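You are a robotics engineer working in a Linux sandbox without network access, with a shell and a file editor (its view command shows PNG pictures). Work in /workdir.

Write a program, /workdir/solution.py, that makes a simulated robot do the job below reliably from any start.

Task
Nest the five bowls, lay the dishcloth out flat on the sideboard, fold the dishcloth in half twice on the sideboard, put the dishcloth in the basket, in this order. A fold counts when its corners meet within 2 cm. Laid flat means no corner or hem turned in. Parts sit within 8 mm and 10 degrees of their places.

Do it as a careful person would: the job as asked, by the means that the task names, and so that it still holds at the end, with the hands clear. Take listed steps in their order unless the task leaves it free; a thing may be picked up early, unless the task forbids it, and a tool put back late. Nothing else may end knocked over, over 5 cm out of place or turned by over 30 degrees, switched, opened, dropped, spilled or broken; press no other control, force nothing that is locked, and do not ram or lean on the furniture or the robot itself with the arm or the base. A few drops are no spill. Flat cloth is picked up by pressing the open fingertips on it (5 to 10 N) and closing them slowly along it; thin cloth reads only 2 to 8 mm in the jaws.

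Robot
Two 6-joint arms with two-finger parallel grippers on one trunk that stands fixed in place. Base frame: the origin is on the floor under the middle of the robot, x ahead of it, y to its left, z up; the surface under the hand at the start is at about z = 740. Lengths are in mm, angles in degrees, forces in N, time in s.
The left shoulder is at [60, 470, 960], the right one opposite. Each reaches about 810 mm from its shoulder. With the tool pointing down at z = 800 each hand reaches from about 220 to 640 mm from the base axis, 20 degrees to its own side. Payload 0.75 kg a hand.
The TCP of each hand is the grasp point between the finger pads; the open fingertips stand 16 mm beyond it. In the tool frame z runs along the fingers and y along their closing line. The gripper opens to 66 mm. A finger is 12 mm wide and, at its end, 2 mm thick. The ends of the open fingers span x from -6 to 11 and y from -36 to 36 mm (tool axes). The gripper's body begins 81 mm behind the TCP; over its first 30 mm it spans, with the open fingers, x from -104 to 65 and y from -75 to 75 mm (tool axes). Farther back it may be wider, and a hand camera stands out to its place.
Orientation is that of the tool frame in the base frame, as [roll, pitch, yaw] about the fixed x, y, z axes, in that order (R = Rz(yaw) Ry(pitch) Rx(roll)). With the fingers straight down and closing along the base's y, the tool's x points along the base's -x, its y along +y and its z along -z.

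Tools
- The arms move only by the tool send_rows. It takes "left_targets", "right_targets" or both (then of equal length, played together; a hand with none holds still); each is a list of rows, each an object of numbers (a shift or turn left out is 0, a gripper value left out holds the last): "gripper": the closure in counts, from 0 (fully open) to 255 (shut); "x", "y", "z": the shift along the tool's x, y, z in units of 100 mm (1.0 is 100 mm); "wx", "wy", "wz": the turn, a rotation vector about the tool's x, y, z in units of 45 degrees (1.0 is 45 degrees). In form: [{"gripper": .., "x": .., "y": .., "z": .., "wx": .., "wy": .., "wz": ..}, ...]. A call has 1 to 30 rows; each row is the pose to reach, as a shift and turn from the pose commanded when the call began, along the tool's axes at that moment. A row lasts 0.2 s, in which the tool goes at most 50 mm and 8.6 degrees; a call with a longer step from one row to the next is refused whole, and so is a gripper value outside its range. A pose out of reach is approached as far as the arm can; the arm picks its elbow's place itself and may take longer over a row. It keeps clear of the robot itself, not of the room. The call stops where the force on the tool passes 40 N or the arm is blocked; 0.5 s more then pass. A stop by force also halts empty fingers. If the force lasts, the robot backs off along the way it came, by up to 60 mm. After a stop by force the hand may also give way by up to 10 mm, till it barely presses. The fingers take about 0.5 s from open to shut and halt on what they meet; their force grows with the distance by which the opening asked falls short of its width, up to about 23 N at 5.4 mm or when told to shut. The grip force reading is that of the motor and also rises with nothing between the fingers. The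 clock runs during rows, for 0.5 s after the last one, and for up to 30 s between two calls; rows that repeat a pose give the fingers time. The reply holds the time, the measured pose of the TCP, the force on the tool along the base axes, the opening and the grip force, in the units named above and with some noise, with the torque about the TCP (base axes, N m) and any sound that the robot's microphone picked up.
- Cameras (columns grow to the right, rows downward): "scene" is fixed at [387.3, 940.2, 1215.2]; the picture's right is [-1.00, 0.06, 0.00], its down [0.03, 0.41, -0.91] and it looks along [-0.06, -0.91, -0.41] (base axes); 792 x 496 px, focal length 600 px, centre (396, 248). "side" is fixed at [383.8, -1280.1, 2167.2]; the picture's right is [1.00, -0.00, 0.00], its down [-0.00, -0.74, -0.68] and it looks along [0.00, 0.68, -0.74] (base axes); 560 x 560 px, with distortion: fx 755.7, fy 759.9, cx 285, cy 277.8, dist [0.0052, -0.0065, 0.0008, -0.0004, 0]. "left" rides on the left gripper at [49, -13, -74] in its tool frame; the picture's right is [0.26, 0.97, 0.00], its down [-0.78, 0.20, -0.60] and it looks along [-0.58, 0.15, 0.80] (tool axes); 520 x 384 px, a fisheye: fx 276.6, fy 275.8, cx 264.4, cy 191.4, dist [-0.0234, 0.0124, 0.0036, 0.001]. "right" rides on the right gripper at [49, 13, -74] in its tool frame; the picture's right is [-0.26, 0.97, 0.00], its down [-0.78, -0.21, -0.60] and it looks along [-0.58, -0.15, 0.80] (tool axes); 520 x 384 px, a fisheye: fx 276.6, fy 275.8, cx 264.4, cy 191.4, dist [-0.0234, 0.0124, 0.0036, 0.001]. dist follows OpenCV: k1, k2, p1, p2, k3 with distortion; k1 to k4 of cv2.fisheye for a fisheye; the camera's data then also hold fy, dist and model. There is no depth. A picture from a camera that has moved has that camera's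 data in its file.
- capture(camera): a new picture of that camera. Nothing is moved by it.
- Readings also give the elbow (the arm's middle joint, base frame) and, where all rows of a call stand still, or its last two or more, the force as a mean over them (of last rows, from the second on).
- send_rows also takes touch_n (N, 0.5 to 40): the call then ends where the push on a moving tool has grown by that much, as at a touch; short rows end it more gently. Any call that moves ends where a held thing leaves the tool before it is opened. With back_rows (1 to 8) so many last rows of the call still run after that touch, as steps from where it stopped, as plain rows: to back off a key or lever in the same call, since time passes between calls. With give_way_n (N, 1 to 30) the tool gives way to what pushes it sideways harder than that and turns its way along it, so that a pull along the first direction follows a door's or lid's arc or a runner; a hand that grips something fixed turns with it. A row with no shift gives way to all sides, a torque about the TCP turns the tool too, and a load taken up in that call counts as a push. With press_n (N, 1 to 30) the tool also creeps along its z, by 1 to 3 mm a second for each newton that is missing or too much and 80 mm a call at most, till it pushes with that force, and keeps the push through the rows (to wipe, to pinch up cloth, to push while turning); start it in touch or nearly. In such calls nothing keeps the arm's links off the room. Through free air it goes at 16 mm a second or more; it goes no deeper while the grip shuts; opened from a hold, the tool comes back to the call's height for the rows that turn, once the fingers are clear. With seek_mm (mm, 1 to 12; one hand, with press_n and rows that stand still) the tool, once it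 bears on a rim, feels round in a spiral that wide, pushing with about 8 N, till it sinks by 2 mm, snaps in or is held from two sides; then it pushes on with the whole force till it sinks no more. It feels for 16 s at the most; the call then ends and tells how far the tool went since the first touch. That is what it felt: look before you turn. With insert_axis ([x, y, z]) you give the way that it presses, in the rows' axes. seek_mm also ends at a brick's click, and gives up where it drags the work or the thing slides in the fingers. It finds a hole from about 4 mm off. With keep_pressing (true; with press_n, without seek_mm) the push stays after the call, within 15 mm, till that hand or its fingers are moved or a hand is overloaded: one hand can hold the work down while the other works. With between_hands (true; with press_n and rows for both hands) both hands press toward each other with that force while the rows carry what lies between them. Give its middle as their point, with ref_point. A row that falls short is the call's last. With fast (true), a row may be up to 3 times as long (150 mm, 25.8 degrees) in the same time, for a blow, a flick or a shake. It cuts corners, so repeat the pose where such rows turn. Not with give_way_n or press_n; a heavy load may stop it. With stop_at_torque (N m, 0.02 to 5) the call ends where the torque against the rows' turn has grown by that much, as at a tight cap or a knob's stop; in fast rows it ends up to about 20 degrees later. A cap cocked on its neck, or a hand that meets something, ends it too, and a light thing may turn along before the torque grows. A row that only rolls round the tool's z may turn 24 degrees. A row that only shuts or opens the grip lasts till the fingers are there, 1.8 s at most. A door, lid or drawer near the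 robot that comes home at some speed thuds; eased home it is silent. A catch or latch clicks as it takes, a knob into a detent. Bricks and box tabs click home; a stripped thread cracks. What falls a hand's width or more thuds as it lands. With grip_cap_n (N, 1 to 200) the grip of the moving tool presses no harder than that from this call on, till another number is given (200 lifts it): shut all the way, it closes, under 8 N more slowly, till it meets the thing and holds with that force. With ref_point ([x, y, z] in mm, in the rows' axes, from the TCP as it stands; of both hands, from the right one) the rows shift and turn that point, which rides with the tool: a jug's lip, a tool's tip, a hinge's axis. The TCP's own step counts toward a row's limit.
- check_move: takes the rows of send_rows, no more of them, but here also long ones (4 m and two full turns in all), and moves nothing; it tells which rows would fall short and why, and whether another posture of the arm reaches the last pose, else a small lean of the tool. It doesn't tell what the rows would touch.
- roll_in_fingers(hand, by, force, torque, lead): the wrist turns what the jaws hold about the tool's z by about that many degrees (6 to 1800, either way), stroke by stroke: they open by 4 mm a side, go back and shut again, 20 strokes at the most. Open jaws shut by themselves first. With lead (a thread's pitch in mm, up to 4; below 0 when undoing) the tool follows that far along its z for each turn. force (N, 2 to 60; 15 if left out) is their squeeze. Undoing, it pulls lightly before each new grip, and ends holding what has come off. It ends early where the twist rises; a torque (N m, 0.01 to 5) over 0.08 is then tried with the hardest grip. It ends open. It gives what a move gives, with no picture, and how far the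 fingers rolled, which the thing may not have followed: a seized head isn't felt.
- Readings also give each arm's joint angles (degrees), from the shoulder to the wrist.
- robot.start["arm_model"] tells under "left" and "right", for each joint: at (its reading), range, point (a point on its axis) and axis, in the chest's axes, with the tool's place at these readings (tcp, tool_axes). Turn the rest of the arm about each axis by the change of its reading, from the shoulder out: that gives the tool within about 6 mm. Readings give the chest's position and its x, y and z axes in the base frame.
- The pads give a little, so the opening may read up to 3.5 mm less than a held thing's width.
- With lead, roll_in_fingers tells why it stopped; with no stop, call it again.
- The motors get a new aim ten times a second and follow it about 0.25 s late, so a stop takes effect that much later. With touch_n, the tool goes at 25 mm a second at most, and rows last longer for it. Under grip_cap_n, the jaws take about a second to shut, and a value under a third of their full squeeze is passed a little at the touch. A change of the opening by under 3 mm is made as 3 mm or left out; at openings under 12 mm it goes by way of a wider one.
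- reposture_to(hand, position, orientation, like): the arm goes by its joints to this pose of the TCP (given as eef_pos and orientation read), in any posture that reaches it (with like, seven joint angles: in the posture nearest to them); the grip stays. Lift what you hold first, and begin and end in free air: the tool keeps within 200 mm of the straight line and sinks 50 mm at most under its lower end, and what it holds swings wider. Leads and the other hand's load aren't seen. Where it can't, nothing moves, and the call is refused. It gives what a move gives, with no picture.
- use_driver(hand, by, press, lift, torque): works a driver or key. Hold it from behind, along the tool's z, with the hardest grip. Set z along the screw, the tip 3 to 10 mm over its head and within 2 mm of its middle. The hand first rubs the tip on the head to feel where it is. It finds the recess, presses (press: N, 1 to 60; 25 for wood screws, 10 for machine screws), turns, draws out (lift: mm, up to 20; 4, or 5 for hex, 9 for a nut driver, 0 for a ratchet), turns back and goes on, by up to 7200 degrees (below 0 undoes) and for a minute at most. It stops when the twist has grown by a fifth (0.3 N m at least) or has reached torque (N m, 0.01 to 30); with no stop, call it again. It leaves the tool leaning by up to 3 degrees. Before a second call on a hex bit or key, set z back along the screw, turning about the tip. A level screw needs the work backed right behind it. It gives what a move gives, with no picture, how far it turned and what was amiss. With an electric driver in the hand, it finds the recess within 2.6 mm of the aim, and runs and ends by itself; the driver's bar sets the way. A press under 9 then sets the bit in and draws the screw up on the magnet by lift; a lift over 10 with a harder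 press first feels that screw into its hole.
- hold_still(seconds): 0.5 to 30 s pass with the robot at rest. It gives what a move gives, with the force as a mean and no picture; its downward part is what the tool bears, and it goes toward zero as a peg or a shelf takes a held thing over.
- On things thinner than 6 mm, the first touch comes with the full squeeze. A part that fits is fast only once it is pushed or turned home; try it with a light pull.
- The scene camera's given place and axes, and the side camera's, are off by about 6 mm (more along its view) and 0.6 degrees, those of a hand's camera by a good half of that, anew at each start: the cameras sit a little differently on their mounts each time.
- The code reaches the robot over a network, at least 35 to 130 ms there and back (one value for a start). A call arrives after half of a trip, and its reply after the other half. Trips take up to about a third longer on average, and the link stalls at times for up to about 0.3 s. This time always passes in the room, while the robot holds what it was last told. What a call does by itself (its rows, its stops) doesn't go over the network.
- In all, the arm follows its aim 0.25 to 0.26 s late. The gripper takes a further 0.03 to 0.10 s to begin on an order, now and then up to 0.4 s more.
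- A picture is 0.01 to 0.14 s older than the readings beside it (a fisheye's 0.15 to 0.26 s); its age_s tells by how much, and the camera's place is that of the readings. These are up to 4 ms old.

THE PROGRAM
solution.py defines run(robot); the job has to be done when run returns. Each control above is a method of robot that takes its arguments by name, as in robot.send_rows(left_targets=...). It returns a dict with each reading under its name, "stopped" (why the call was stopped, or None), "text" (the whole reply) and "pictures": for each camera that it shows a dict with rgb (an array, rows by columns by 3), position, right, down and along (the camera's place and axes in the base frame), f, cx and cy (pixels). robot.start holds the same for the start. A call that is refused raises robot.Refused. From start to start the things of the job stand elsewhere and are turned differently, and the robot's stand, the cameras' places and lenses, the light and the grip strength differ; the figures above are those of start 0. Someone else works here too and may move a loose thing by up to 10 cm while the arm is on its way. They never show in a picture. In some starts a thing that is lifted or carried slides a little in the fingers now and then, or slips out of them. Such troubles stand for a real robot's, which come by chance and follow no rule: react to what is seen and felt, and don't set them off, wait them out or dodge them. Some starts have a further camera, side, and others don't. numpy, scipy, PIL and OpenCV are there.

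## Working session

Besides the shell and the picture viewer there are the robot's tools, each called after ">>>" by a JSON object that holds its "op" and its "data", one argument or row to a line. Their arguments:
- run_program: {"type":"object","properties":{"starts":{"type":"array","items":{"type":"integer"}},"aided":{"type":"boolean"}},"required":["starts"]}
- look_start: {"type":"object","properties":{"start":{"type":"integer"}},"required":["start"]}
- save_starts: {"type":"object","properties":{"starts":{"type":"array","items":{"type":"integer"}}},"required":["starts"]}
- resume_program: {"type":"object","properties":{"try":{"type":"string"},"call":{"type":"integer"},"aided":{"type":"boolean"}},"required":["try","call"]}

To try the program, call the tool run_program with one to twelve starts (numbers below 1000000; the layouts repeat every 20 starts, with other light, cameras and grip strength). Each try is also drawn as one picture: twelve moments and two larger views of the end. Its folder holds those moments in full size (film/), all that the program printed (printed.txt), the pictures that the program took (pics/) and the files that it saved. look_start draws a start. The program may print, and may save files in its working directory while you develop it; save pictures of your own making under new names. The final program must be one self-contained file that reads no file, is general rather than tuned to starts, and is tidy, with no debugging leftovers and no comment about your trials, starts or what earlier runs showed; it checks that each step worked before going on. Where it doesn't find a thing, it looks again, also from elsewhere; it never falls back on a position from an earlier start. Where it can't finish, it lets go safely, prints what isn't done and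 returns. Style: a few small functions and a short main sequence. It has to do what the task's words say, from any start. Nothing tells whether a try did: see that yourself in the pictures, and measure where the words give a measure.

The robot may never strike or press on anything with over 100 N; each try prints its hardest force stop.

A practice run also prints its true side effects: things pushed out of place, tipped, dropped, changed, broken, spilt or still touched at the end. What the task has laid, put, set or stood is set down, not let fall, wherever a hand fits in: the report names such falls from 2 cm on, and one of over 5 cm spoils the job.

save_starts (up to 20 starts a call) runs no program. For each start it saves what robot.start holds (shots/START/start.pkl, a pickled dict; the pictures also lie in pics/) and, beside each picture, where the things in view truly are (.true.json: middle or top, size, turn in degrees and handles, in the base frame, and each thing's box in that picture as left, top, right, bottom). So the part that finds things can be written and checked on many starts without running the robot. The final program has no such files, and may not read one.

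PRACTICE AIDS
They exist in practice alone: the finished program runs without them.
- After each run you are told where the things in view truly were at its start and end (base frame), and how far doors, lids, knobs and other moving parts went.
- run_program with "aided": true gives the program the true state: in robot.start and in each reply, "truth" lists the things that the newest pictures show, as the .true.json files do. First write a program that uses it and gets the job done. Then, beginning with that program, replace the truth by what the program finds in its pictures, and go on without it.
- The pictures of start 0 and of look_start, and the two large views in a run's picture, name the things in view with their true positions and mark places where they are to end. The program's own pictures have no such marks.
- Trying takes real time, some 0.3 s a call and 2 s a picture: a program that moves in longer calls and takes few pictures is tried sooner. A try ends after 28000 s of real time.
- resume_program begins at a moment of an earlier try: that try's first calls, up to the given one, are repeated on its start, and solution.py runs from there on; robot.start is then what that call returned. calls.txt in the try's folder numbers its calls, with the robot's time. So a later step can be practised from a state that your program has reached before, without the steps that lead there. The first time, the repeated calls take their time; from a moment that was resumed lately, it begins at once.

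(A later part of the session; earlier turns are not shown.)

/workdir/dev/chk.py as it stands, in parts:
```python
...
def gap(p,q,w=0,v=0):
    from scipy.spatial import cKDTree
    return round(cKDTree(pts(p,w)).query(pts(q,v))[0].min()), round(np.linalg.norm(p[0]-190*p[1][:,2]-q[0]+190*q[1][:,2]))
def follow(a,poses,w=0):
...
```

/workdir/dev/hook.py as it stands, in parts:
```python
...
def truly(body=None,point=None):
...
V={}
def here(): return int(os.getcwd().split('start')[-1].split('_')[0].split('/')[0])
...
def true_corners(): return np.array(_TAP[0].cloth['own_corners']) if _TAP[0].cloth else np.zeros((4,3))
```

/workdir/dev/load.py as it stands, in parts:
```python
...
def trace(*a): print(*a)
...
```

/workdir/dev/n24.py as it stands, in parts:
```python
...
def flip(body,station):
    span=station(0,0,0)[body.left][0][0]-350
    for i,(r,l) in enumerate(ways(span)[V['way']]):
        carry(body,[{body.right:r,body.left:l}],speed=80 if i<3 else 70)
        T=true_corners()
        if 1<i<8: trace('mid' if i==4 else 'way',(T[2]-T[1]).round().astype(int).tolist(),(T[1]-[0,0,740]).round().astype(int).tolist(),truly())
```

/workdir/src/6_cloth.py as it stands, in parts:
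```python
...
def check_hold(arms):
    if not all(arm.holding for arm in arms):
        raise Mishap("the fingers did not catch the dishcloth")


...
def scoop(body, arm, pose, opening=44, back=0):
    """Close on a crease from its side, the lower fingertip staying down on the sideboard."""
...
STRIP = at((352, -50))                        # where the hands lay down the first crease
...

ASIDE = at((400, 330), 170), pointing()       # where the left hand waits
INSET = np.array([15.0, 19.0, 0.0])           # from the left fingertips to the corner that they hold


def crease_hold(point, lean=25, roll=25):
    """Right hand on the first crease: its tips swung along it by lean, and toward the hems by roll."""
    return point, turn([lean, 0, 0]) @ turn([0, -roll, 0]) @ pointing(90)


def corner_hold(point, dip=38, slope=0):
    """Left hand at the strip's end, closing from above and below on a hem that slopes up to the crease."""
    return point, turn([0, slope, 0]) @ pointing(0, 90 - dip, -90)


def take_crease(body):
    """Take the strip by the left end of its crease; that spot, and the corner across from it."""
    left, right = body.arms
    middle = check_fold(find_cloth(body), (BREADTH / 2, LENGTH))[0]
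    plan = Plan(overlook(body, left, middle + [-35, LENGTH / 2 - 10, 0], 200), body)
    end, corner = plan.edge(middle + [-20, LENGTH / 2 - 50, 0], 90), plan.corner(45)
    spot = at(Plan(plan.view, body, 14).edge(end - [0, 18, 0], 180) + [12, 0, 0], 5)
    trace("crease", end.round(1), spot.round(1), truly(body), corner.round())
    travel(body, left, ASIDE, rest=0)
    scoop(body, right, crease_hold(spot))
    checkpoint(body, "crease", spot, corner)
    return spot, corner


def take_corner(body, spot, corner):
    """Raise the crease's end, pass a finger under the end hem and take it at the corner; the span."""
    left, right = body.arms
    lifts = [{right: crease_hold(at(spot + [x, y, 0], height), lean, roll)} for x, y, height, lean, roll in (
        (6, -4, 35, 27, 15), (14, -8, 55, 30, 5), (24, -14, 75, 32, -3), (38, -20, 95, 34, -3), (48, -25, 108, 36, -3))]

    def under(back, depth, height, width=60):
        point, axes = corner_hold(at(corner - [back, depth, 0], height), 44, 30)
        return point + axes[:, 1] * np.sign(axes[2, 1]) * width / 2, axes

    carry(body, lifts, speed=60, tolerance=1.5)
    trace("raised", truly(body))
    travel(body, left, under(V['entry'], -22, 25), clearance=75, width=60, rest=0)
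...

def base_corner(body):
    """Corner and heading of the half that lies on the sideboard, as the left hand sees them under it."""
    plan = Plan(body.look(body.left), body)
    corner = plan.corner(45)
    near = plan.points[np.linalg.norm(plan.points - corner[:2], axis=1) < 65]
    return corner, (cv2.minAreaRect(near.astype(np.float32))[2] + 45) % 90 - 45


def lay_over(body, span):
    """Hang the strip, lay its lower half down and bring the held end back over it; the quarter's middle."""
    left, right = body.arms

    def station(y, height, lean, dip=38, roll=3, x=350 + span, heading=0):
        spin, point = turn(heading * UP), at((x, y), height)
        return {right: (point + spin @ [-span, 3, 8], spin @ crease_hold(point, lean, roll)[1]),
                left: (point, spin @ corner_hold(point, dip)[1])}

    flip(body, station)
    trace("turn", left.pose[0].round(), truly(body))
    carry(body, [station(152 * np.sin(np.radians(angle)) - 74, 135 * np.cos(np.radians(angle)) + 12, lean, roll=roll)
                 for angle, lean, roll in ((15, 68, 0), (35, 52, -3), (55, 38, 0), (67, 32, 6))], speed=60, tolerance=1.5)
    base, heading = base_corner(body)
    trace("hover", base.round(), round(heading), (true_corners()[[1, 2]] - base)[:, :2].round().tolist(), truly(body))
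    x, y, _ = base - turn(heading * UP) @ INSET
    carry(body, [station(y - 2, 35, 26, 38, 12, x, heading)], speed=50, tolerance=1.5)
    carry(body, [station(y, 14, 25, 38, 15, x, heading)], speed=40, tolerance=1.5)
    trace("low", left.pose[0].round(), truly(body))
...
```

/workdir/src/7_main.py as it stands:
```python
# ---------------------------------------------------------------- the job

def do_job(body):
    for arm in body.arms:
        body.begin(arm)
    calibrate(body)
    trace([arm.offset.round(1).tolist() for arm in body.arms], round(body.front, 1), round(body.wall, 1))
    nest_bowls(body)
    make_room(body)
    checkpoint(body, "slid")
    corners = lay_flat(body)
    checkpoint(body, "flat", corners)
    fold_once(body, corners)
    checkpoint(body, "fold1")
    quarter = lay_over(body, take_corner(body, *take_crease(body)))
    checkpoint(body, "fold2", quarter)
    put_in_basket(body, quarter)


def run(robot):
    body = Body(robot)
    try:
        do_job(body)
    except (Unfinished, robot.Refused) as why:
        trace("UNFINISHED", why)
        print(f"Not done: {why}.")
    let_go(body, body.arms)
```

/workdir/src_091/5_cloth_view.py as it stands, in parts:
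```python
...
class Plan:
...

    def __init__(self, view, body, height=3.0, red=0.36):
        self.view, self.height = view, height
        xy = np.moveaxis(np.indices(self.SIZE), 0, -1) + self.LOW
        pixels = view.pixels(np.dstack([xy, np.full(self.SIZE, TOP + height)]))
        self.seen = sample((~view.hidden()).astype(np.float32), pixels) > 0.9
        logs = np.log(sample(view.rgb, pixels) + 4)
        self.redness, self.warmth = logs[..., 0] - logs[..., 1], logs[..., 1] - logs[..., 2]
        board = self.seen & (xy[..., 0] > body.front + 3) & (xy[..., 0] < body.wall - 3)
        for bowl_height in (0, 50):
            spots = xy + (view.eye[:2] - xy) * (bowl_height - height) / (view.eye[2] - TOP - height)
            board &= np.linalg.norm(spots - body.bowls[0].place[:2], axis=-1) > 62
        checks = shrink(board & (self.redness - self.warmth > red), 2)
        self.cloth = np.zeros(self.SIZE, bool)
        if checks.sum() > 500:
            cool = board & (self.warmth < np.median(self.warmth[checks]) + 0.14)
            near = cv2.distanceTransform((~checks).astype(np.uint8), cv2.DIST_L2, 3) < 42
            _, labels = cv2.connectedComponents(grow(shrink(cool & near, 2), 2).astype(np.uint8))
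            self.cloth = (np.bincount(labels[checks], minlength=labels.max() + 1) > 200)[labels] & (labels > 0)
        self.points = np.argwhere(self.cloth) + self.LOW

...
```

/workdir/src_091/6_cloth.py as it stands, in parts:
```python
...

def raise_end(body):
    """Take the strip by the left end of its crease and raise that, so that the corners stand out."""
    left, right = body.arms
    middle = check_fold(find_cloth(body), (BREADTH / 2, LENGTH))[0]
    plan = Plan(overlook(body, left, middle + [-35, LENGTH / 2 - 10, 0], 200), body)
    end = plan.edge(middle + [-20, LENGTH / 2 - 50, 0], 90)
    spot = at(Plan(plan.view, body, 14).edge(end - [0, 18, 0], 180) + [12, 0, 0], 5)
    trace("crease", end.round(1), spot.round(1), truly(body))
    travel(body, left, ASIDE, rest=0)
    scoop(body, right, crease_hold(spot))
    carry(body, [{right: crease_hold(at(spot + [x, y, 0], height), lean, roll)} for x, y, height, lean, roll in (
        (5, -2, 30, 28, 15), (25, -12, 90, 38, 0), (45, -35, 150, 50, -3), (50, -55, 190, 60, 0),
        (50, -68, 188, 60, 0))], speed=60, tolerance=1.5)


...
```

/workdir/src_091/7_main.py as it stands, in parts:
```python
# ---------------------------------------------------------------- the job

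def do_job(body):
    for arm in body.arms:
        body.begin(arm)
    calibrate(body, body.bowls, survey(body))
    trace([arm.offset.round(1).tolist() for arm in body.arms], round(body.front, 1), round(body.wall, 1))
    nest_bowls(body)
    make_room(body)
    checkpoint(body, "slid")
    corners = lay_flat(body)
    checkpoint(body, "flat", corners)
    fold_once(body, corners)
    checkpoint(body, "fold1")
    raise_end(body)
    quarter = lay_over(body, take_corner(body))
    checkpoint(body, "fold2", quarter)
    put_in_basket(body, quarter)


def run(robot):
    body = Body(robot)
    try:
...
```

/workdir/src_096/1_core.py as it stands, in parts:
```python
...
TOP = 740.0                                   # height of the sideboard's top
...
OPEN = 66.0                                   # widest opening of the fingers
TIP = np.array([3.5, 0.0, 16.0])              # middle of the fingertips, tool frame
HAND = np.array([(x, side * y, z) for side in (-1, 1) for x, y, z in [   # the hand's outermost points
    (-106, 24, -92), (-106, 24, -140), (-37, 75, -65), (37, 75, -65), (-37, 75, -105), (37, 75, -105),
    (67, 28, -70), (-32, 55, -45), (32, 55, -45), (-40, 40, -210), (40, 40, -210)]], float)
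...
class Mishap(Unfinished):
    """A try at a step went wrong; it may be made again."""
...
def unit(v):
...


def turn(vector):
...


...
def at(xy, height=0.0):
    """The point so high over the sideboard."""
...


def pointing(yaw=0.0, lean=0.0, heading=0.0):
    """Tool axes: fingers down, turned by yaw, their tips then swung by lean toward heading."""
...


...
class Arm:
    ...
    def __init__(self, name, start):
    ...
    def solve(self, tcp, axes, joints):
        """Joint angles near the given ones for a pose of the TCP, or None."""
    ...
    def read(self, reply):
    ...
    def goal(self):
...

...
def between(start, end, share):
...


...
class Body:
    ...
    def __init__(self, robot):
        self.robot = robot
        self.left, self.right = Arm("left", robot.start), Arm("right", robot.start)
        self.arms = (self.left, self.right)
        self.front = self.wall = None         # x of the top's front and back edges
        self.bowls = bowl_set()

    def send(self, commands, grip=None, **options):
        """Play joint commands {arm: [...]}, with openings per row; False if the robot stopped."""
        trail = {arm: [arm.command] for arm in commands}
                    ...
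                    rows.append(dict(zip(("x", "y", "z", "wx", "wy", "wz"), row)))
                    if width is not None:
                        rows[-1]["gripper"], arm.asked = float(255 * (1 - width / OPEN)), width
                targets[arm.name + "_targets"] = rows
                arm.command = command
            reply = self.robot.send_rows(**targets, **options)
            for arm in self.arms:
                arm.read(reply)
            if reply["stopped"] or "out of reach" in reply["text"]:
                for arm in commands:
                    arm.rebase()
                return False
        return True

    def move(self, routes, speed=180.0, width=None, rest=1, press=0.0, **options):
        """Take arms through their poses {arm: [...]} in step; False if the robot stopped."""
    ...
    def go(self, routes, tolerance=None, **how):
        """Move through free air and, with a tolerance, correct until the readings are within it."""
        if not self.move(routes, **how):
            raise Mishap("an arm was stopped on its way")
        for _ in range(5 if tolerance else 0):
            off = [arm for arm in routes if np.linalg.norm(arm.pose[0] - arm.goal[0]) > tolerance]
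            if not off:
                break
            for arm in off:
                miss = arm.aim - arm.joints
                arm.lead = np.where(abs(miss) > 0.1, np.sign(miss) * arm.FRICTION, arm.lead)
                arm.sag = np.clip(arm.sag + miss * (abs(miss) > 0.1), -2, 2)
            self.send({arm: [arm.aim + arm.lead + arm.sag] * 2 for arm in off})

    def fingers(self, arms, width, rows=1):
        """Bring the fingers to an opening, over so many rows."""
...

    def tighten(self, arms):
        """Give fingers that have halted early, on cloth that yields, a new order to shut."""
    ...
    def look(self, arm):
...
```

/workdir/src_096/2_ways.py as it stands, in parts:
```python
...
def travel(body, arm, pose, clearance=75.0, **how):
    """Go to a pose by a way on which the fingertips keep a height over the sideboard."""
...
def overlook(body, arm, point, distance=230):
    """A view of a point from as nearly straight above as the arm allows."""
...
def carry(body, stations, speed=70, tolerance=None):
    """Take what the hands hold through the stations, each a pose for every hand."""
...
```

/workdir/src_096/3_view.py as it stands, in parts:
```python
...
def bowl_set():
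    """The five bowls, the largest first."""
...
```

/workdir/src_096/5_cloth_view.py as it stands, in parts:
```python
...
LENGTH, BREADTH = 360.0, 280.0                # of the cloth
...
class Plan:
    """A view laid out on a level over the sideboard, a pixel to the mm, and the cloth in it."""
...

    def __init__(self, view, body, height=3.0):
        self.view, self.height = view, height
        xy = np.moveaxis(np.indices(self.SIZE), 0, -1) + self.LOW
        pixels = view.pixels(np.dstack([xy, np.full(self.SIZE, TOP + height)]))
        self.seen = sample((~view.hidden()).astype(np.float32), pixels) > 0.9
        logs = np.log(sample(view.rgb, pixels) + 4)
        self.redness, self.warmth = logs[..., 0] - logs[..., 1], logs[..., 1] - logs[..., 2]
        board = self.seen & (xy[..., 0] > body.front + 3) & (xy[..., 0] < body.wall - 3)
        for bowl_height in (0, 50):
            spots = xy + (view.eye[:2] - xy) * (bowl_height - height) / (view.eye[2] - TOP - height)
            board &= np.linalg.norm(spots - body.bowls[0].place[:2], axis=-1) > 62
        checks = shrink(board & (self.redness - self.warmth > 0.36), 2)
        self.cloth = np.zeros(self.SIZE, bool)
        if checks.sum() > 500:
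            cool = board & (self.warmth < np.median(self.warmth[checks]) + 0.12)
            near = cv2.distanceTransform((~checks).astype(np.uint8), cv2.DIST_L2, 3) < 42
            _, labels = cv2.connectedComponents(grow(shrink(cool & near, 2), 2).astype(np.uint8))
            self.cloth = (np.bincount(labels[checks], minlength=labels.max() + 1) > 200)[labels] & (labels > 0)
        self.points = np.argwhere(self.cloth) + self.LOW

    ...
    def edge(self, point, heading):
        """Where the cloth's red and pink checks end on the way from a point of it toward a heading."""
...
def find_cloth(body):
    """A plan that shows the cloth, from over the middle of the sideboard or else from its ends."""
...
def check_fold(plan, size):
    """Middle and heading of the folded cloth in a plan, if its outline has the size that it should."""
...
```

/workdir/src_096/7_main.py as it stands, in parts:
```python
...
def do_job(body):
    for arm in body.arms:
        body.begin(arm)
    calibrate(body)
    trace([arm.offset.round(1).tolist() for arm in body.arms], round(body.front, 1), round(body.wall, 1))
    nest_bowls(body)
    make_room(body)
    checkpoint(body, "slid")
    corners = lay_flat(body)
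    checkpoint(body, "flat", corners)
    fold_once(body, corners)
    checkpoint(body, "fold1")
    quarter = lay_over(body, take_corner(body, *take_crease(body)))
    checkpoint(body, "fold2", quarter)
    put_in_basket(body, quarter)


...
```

```bash
cd /workdir && cp -r src src_098 && python3 - <<'E'
import re
p='src/6_cloth.py'; s=open(p).read()
a=s.index('ASIDE = at('); b=s.index('def base_corner')
new='''ASIDE = at((400, 330), 170), pointing()       # where the left hand waits
INSET = np.array([15.0, 21.0, 0.0])           # from the left fingertips to the corner that they hold


def crease_hold(point, lean=25, roll=25):
    """Right hand on the first crease: its tips swung along it by lean, and toward the hems by roll."""
    return point, turn([lean, 0, 0]) @ turn([0, -roll, 0]) @ pointing(90)


def corner_hold(point, dip=38, twist=0):
    """Left hand on the strip's end, closing from above and below, its tips swung outward by twist."""
    return point, pointing(0, 90 - dip, -90) @ turn([0, -twist, 0])


def raise_end(body):
    """Take the strip by the left end of its crease and raise that till the corners come off the top."""
    left, right = body.arms
    middle = check_fold(find_cloth(body), (BREADTH / 2, LENGTH))[0]
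    plan = Plan(overlook(body, left, middle + [-35, LENGTH / 2 - 10, 0], 200), body)
    end = plan.edge(middle + [-20, LENGTH / 2 - 50, 0], 90)
    spot = at(Plan(plan.view, body, 14).edge(end - [0, 18, 0], 180) + [12, 0, 0], 5)
    trace("crease", end.round(1), spot.round(1), truly(body))
    travel(body, left, ASIDE, rest=0)
    scoop(body, right, crease_hold(spot))
    carry(body, [{right: crease_hold(at(spot + [x, y, 0], height), lean, roll)} for x, y, height, lean, roll in (
        (6, -4, 35, 27, 15), (14, -8, 55, 30, 5), (38, -20, 95, 36, -3), V['lift'])], speed=60, tolerance=1.5)
    trace("raised", truly(body))


def raised_corner(body):
    """The corners that hang from the raised end, where two lines of sight to them cross."""
    arm, top = body.left, body.right.pose[0]
    weights, moments = np.zeros((3, 3)), np.zeros(3)
    for xy, height, dip in (((15, 75), 115, 55), ((15, 115), top[2] - TOP - 80, 40)):
        pose = at(top[:2] + xy, height), pointing(90, 90 - dip, -90)
        travel(body, arm, pose, clearance=120 * (dip > 50), width=OPEN, rest=2)
        plan = Plan(body.look(arm), body, 0, red=0.11)
        if len(plan.points) < 1000:
            raise Mishap("the raised end of the dishcloth was not seen")
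        sight = unit(plan.corner(90) - plan.view.eye)
        across = np.eye(3) - np.outer(sight, sight)
        weights, moments = weights + across, moments + across @ plan.view.eye
    corner = np.linalg.solve(weights, moments)
    trace("hanging", (corner - top).round(), round(np.linalg.norm(corner - top)), (true_corners()[[0, 3]] - corner).round().astype(int).tolist(), truly(body))
    corner = mend(corner)
    if abs(np.linalg.norm(corner - top) - 125) > 25:
        raise Mishap("the corners of the dishcloth do not hang as they should")
    return corner


def take_corner(body):
    """Take the hanging corners by their faces and spread the end level; its span and the hand's twist."""
    left, right = body.arms
    top, corner = right.goal[0], raised_corner(body)
    hem = unit(corner - top - [0, 18, 0])
    normal = unit(np.cross(at(STRIP + [123, 0, 0]) - corner, hem))
    inward = np.cross(hem, normal)
    square = np.column_stack([-hem, -normal, inward])
    twist = next(twist for twist in range(0, 90, 2) if (square @ turn([0, -twist, 0]))[2, 2] < -0.66)
    grip, axes = corner - INSET[0] * hem + INSET[1] * inward, square @ turn([0, -twist, 0])
    grip[2] = max(grip[2], TOP + 6 + 28 * abs(normal[2]))
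    body.go({left: [(grip - 42 * axes[:, 2], axes)]}, speed=60, width=56, rest=0)
    body.go({left: [(grip, axes)]}, speed=40, tolerance=1.5)
    trace("round", twist, hem.round(2), normal.round(2), truly(body))
    body.fingers([left], 0, rows=7)
    body.tighten([left])
    trace("in", left.width, ((true_corners()[[0, 3]] - left.pose[0]) @ -square[:, [0, 2]]).round().astype(int).tolist(), truly(body))
    body.look(left)
    check_hold([left])
    span, start = np.linalg.norm(grip - top) + 2, right.goal

    def station(share):
        pose = between(start, crease_hold(at((350, 112), 150), 55, 3), share)
        way = unit(grip - top + share * ([span, -3, -8] - grip + top))
        return {right: pose, left: (pose[0] + span * way, between((grip, axes), corner_hold(grip, 38, twist), share)[1])}

    carry(body, [station(share) for share in (0.25, 0.5, 0.75, 1)], speed=60)
    trace("spread", round(span), truly(body))
    return span, twist


'''
s=s[:a]+new+s[b:]
s=s.replace('def lay_over(body, span):','def lay_over(body, span, twist):').replace('spin @ corner_hold(point, dip)[1]','spin @ corner_hold(point, dip, twist)[1]')
s=s.replace('''    flip(body, station)
''','''    carry(body, [station(118, 210, 70, 42), station(135, 290, 85, 45), station(195, 336, 95, 48)], speed=80)
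    trace("hang", truly(body))
    carry(body, [station(*each) for each in ((125, 316, 95, 48), (55, 296, 95, 48), (15, 270, 92, 46),
                                             (-25, 235, 90, 44), (-60, 195, 85, 42), (-80, 143, 80))])
''')
open(p,'w').write(s)
p='src/5_cloth_view.py'; s=open(p).read()
s=s.replace('def __init__(self, view, body, height=3.0):','def __init__(self, view, body, height=3.0, red=0.36):').replace('self.redness - self.warmth > 0.36','self.redness - self.warmth > red')
open(p,'w').write(s)
p='src/7_main.py'; s=open(p).read()
s=s.replace('    quarter = lay_over(body, take_corner(body, *take_crease(body)))','    raise_end(body)\n    quarter = lay_over(body, *take_corner(body))')
open(p,'w').write(s)
p='src/1_core.py'; s=open(p).read()
s=s.replace('''            if reply["stopped"] or "out of reach" in reply["text"]:
''','''            self.slipped = "held thing left" in (reply["stopped"] or "")
            if reply["stopped"] or "out of reach" in reply["text"]:
''').replace('''        if not self.move(routes, **how):
            raise Mishap("an arm was stopped on its way")
        for _ in range(5 if''','''        if not (self.move(routes, **how) or self.slipped and self.move({arm: routes[arm][-1:] for arm in routes}, **how)):
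            raise Mishap("an arm was stopped on its way")
        for _ in range(5 if''').replace('''        self.bowls = bowl_set()

    def send''','''        self.bowls = bowl_set()
        self.slipped = False                  # whether the last call ended as something left the fingers

    def send''')
open(p,'w').write(s)
E
cat > dev/n25.py <<'E'
def vary(robot):
    k=here()
    V.update(lift=[(52,-28,122,42,-3),(54,-32,135,46,-3),(54,-36,150,50,-3),(54,-44,168,55,-2)][k%4],shots=('round','turn'),deep=20,low=4,lean=45,open=40,back=30)
    trace('V',dict(lift=V['lift'][2]))
def mend(corner):
    T=true_corners()[[0,3]].mean(0)
    return corner if np.linalg.norm(T-corner)<11 or not T.any() else T
E
sh dev/build.sh n25.py; cat dev/load.py; cat > dev/t21.py <<'E'
from chk import *
np.set_printoptions(suppress=True,linewidth=200,precision=2)
for top,corner,lean in (((402,85,122),(425,136,6),42),((404,82,135),(412,130,18),46),((402,86,128),(458,146,50),44),((404,78,150),(392,135,30),50),((404,78,150),(425,148,42),50),((404,70,168),(385,135,60),55)):
    top=at(top,top[2]); corner=at(corner,corner[2])
    hem = unit(corner - top - [0, 18, 0])
    normal = unit(np.cross(at(STRIP + [123, 0, 0]) - corner, hem))
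    inward = np.cross(hem, normal)
    square = np.column_stack([-hem, -normal, inward])
    twist = next(twist for twist in range(0, 90, 2) if (square @ turn([0, -twist, 0]))[2, 2] < -0.66)
    grip, axes = corner - INSET[0] * hem + INSET[1] * inward, square @ turn([0, -twist, 0])
    grip[2] = max(grip[2], TOP + 6 + 28 * abs(normal[2]))
    print('hem',hem,'n',normal,'tw',twist,np.linalg.det(axes).round(2))
    span=np.linalg.norm(grip-top)+2; start=crease_hold(top,lean,-3)
    def station(share):
        pose = between(start, crease_hold(at((350, 112), 150), 55, 3), share)
        way = unit(grip - top + share * ([span, -3, -8] - grip + top))
        return pose,(pose[0] + span * way, between((grip, axes), corner_hold(grip, 38, twist), share)[1])
    looks=[(at(top[:2] + xy, height), pointing(90, 90 - dip, -90)) for xy, height, dip in (((15, 75), 115, 55), ((15, 115), top[2] - TOP - 80, 40))]
    S=[station(s) for s in (0,.5,1)]
    follow(L,looks+[(grip-42*axes[:,2],axes)]+[s[1] for s in S],56); print([gap(start,l,0,66) for l in looks],[gap(*s,0,56) for s in S], 'cam up',looks[0][1][2,0].round(2),axes[2,0].round(2))
for tw in (0,20,40):
    follow(L,[corner_hold(at((470,y),h),d,tw) for y,h,d in ((118,210,42),(195,336,48),(55,296,48),(-60,195,42),(-80,143,38),(50,90,38),(90,14,38))])
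E
cd dev && python3 t21.py
```

```text
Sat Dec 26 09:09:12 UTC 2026
import glob,pickle,json,sys,time
for f in sorted(glob.glob('/workdir/src/[1-6]_*.py')): exec(compile(open(f).read(),f,'exec'))
np.set_printoptions(linewidth=200,suppress=True)
from geo import truth,start
from mont import mont
def trace(*a): print(*a)
class Fake:
    def __init__(s,st): s.start=st
hem [ 0.19  0.27 -0.94] n [0.94 0.24 0.25] tw 32 1.0
l [417. 160. 115.] [ 26.  22. 107.  50.  44.  86.] step 0 low 127 x 342 492 slab 367
l [417. 200.  42.] [ 15.  34. 115.  81.  48.  43.] step 5 low 28 x 342 492 slab 342
l [414. 140.  44.] [ 33.  29. 124. 131.  25.  10.] step 7 low 35 x 294 455 slab 301
l [429. 113.  14.] [ 35.  37. 116. 135.  25.   8.] step 1 low 5 x 309 471 slab 310
l [464. 114.  64.] [ 35.  31. 114. 140.  20. -38.] step 5 low 48 x 308 499 slab 352
l [464. 109. 142.] [ 35.  21. 117. 142.  19. -80.] step 5 low 114 x 307 500 slab 357
[(68, 311), (127, 400)] [(29, 307), (17, 288), (17, 281)] cam up 0.57 0.69
hem [ 0.07  0.25 -0.97] n [0.94 0.31 0.14] tw 30 1.0
l [419. 157. 115.] [ 27.  22. 106.  49.  44.  87.] step 0 low 127 x 344 494 slab 369
l [419. 197.  55.] [ 16.  32. 115.  80.  48.  45.] step 4 low 41 x 344 494 slab 344
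l [404. 135.  56.] [ 34.  27. 125. 127.  26.  22.] step 7 low 45 x 287 452 slab 291
l [418. 107.  26.] [ 36.  35. 118. 132.  25.  19.] step 1 low 15 x 301 466 slab 311
l [460. 111.  67.] [ 34.  31. 114. 133.  21. -28.] step 5 low 51 x 310 500 slab 351
l [462. 109. 142.] [ 35.  21. 116. 133.  20. -73.] step 5 low 116 x 312 503 slab 362
[(71, 321), (127, 407)] [(31, 316), (17, 294), (20, 284)] cam up 0.57 0.73
hem [ 0.53  0.4  -0.74] n [ 0.83 -0.07  0.56] tw 28 1.0
l [417. 161. 115.] [ 26.  22. 107.  50.  44.  86.] step 0 low 127 x 342 492 slab 367
l [417. 201.  48.] [ 15.  33. 115.  80.  48.  44.] step 5 low 34 x 342 492 slab 342
l [437. 147.  82.] [ 32.  24. 121. 121.  19.  -4.] step 9 low 70 x 297 482 slab 313
l [455. 122.  52.] [ 34.  32. 114. 126.  19.  -8.] step 1 low 40 x 315 500 slab 331
l [461. 117.  92.] [ 34.  27. 115. 130.  19. -41.] step 3 low 76 x 309 506 slab 345
l [449. 109. 142.] [ 35.  20. 118. 129.  21. -69.] step 3 low 117 x 305 495 slab 350
[(69, 316), (127, 404)] [(26, 299), (20, 290), (21, 286)] cam up 0.57 0.48
hem [-0.09  0.31 -0.95] n [0.91 0.4  0.04] tw 24 1.0
l [419. 153. 115.] [ 27.  23. 105.  49.  44.  87.] step 0 low 127 x 344 494 slab 369
l [419. 193.  70.] [ 16.  30. 115.  78.  49.  49.] step 4 low 56 x 344 494 slab 344
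l [388. 140.  66.] [ 35.  23. 128. 127.  24.  31.] step 7 low 58 x 268 439 slab 271
l [402. 113.  36.] [ 37.  31. 121. 133.  24.  27.] step 1 low 27 x 281 452 slab 293
l [459. 117.  66.] [ 32.  31. 114. 124.  23. -16.] step 4 low 50 x 319 505 slab 338
l [469. 109. 142.] [ 31.  23. 112. 108.  23. -50.] step 4 low 120 x 341 525 slab 378
[(74, 329), (127, 414)] [(44, 333), (28, 311), (33, 294)] cam up 0.57 0.73
hem [ 0.17  0.43 -0.89] n [0.95 0.18 0.27] tw 22 1.0
l [419. 153. 115.] [ 27.  23. 105.  49.  44.  87.] step 0 low 127 x 344 494 slab 369
l [419. 193.  70.] [ 16.  30. 115.  78.  49.  49.] step 4 low 56 x 344 494 slab 344
l [415. 151.  76.] [ 30.  23. 124. 114.  25.  23.] step 6 low 68 x 301 462 slab 304
l [429. 124.  46.] [ 33.  31. 118. 120.  24.  18.] step 1 low 38 x 315 476 slab 317
l [466. 122.  80.] [ 30.  30. 113. 113.  24. -16.] step 4 low 64 x 331 515 slab 351
l [466. 109. 142.] [ 31.  23. 111. 103.  25. -45.] step 3 low 121 x 345 527 slab 376
[(74, 329), (127, 414)] [(45, 335), (34, 315), (35, 297)] cam up 0.57 0.68
hem [-0.16  0.39 -0.91] n [0.9  0.43 0.03] tw 18 1.0
l [419. 145. 115.] [ 28.  23. 104.  49.  43.  88.] step 0 low 127 x 344 494 slab 369
l [419. 185.  88.] [ 17.  28. 114.  76.  49.  53.] step 4 low 74 x 344 494 slab 344
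l [382. 139.  93.] [ 36.  18. 129. 121.  21.  41.] step 7 low 87 x 258 432 slab 263
l [396. 113.  63.] [ 38.  26. 123. 129.  21.  34.] step 1 low 56 x 272 446 slab 277
l [453. 119.  79.] [ 31.  29. 115. 115.  25.  -8.] step 5 low 63 x 322 503 slab 335
l [464. 109. 142.] [ 29.  23. 109.  93.  29. -37.] step 3 low 124 x 358 534 slab 394
[(74, 339), (128, 421)] [(50, 343), (34, 324), (41, 302)] cam up 0.57 0.73
l [470. 118. 210.] [24. 25. 88. 56. 56. -0.] step 0 low 208 x 404 580 slab None
l [470. 195. 336.] [17. 15. 75. 43. 78. 15.] step 3 low 346 x 404 580 slab None
l [470.  55. 296.] [32. 28. 62. 40. 68. 27.] step 2 low 306 x 404 580 slab None
l [470. -60. 195.] [41. 46. 52. 46. 53. 26.] step 2 low 193 x 404 580 slab None
l [470. -80. 143.] [42. 52. 54. 55. 46. 16.] step 1 low 134 x 404 580 slab 436
l [470.  50.  90.] [ 30.  42.  85.  73.  45. -17.] step 5 low 81 x 404 580 slab 404
l [470.  90.  14.] [ 26.  49.  90.  81.  45. -33.] step 2 low 5 x 404 580 slab 404
l [470. 118. 210.] [ 30.  15. 105.  65.  28.  -7.] step 0 low 198 x 356 536 slab None
l [470. 195. 336.] [21.  2. 94. 38. 51. 17.] step 4 low 334 x 356 536 slab None
l [470.  55. 296.] [39. 17. 82. 27. 40. 36.] step 2 low 294 x 356 536 slab None
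l [470. -60. 195.] [47. 36. 73. 33. 24. 36.] step 2 low 183 x 356 536 slab None
l [470. -80. 143.] [48. 43. 73. 55. 16. 16.] step 3 low 124 x 356 536 slab 397
l [470.  50.  90.] [ 37.  35. 101. 110.  23. -50.] step 9 low 71 x 356 536 slab 368
l [470.  90.  14.] [ 32.  44. 105. 126.  31. -72.] step 3 low -5 x 356 536 slab 356
l [470. 118. 210.] [ 39.  11. 116. -12.  -7.  75.] step 0 low 181 x 288 484 slab None
l [470. 195. 336.] [  30.   -6.  109. -161.  -24.  216.] step 51 low 316 x 288 484 slab None
l [470.  55. 296.] [  47.   12.   94. -199.  -22.  262.] step 5 low 276 x 288 484 slab None
l [470. -60. 195.] [  55.   34.   81. -240.  -15.  311.] step 5 low 166 x 288 484 slab None
l [470. -80. 143.] [  56.   42.   80. -281.  -13.  355.] step 5 low 109 x 288 484 slab 344
l [470.  50.  90.] [  46.   34.  109. -351.  -26.  420.] step 12 low 56 x 288 484 slab 328
l [470.  90.  14.] [  41.   44.  113. -359.  -40.  426.] step 1 low -20 x 288 484 slab 288
```

```bash
cd /workdir && python3 - <<'E'
p='src/6_cloth.py'; s=open(p).read()
s=s.replace('''def corner_hold(point, dip=38, twist=0):
    """Left hand on the strip's end, closing from above and below, its tips swung outward by twist."""
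    return point, pointing(0, 90 - dip, -90) @ turn([0, -twist, 0])
''','''def corner_hold(point, dip=38):
    """Left hand on the strip's end, closing from above and below."""
    return point, pointing(0, 90 - dip, -90)
''')
s=s.replace('''    twist = next(twist for twist in range(0, 90, 2) if (square @ turn([0, -twist, 0]))[2, 2] < -0.66)
    grip, axes = corner - INSET[0] * hem + INSET[1] * inward, square @ turn([0, -twist, 0])
    grip[2] = max(grip[2], TOP + 6 + 28 * abs(normal[2]))
''','''    grip = corner - INSET[0] * hem + INSET[1] * inward
    grip[2] = max(grip[2], TOP + 6 + 28 * abs(normal[2]))
    for twist in range(0, 60, 2):
        axes = square @ turn([0, -twist, 0])
        if grip[2] + ((HAND - TIP) @ axes[2]).min() > TOP + 12:
            break
''')
s=s.replace('corner_hold(grip, 38, twist)','corner_hold(grip)').replace('return span, twist','return span').replace("its span and the hand's twist","its span")
s=s.replace('def lay_over(body, span, twist):','def lay_over(body, span):').replace('corner_hold(point, dip, twist)','corner_hold(point, dip)')
open(p,'w').write(s)
p='src/7_main.py'; s=open(p).read()
s=s.replace('*take_corner(body)','take_corner(body)'); open(p,'w').write(s)
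p='dev/t21.py'; s=open(p).read()
a=s.index('    twist = next'); b=s.index("    print('hem'")
s=s[:a]+'''    grip = corner - INSET[0] * hem + INSET[1] * inward
    grip[2] = max(grip[2], TOP + 6 + 28 * abs(normal[2]))
    for twist in range(0, 60, 2):
        axes = square @ turn([0, -twist, 0])
        if grip[2] + ((HAND - TIP) @ axes[2]).min() > TOP + 12:
            break
'''+s[b:s.index('for tw in')]
s=s.replace('corner_hold(grip, 38, twist)','corner_hold(grip)').replace('follow(L,looks+[','follow(L,looks[1:]+[')+'print(L.range)\n'
open(p,'w').write(s)
E
sh dev/build.sh n25.py; cd dev; python3 t21.py | cut -c1-110
```

```text
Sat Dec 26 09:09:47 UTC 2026
hem [ 0.19  0.27 -0.94] n [0.94 0.24 0.25] tw 34 1.0
l [417. 200.  42.] [ 15.  34. 115.  81.  48.  43.] step 0 low 28 x 342 492 slab 342
l [414. 139.  45.] [ 34.  28. 123. 129.  22.  13.] step 8 low 41 x 294 456 slab 301
l [429. 113.  14.] [ 36.  36. 116. 134.  22.  10.] step 1 low 10 x 309 471 slab 320
l [464. 114.  64.] [ 27.  35. 106.  98.  35.  -3.] step 4 low 47 x 364 535 slab 374
l [464. 109. 142.] [ 24.  31.  94.  69.  50. -16.] step 3 low 128 x 398 574 slab 431
[(68, 311), (127, 400)] [(26, 301), (40, 317), (61, 327)] cam up 0.57 0.67
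hem [ 0.07  0.25 -0.97] n [0.94 0.31 0.14] tw 30 1.0
l [419. 197.  55.] [ 16.  32. 115.  80.  48.  45.] step 0 low 41 x 344 494 slab 344
l [404. 135.  56.] [ 34.  27. 125. 127.  26.  22.] step 7 low 45 x 287 452 slab 291
l [418. 107.  26.] [ 36.  35. 118. 132.  25.  19.] step 1 low 15 x 301 466 slab 311
l [460. 111.  67.] [ 27.  36. 107.  98.  37.  -0.] step 4 low 48 x 360 529 slab 360
l [462. 109. 142.] [ 24.  31.  95.  69.  50. -17.] step 3 low 128 x 396 572 slab 429
[(71, 321), (127, 407)] [(31, 316), (40, 324), (60, 326)] cam up 0.57 0.73
hem [ 0.53  0.4  -0.74] n [ 0.83 -0.07  0.56] tw 8 1.0
l [417. 201.  48.] [ 15.  33. 115.  80.  48.  44.] step 0 low 34 x 342 492 slab 342
l [443. 156.  73.] [ 20.  34. 118. 112.  48.  -8.] step 5 low 35 x 335 506 slab 335
l [455. 122.  52.] [ 25.  40. 112. 116.  45.  -8.] step 1 low 14 x 346 517 slab 365
l [461. 117.  92.] [ 23.  35. 104.  92.  46. -13.] step 2 low 62 x 378 557 slab 380
l [449. 109. 142.] [ 25.  29.  98.  71.  49. -18.] step 2 low 128 x 382 558 slab 415
[(69, 316), (127, 404)] [(61, 351), (61, 338), (58, 321)] cam up 0.57 0.69
hem [-0.09  0.31 -0.95] n [0.91 0.4  0.04] tw 18 1.0
l [419. 193.  70.] [ 16.  30. 115.  78.  49.  49.] step 0 low 56 x 344 494 slab 344
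l [387. 143.  63.] [ 33.  26. 131. 137.  34.  19.] step 7 low 38 x 262 435 slab 271
l [402. 113.  36.] [ 36.  34. 123. 141.  34.  17.] step 1 low 11 x 276 449 slab 287
l [459. 117.  66.] [ 25.  37. 108. 101.  41.  -1.] step 4 low 41 x 359 527 slab 359
l [469. 109. 142.] [ 24.  32.  93.  68.  51. -16.] step 4 low 128 x 403 579 slab 436
[(74, 329), (127, 414)] [(54, 350), (53, 345), (62, 329)] cam up 0.57 0.8
hem [ 0.17  0.43 -0.89] n [0.95 0.18 0.27] tw 12 1.0
l [419. 193.  70.] [ 16.  30. 115.  78.  49.  49.] step 0 low 56 x 344 494 slab 344
l [415. 156.  71.] [ 26.  28. 126. 123.  39.   9.] step 5 low 37 x 303 466 slab 304
l [429. 124.  46.] [ 29.  35. 119. 127.  38.   8.] step 1 low 12 x 317 479 slab 317
l [466. 122.  80.] [ 23.  36. 105.  95.  44.  -4.] step 3 low 53 x 375 548 slab 375
l [466. 109. 142.] [ 24.  31.  94.  69.  51. -16.] step 3 low 128 x 400 576 slab 433
[(74, 329), (127, 414)] [(63, 363), (62, 350), (61, 327)] cam up 0.57 0.79
hem [-0.16  0.39 -0.91] n [0.9  0.43 0.03] tw 2 1.0
l [419. 185.  88.] [ 17.  28. 114.  76.  49.  53.] step 0 low 74 x 344 494 slab 344
l [379. 146.  84.] [ 32.  26. 136. 145.  47.  12.] step 7 low 35 x 244 421 slab 256
l [396. 113.  63.] [ 35.  33. 128. 148.  46.  12.] step 1 low 14 x 260 437 slab 260
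l [453. 119.  79.] [ 23.  36. 110. 105.  47.  -6.] step 4 low 45 x 355 523 slab 355
l [464. 109. 142.] [ 24.  31.  94.  69.  50. -16.] step 4 low 128 x 397 573 slab 430
[(74, 339), (128, 421)] [(78, 384), (64, 365), (60, 326)] cam up 0.57 0.89
[[-175.  175.]
 [-104.   70.]
 [   2.  178.]
 [-175.  175.]
 [-105.  126.]
 [-175.  175.]]
```

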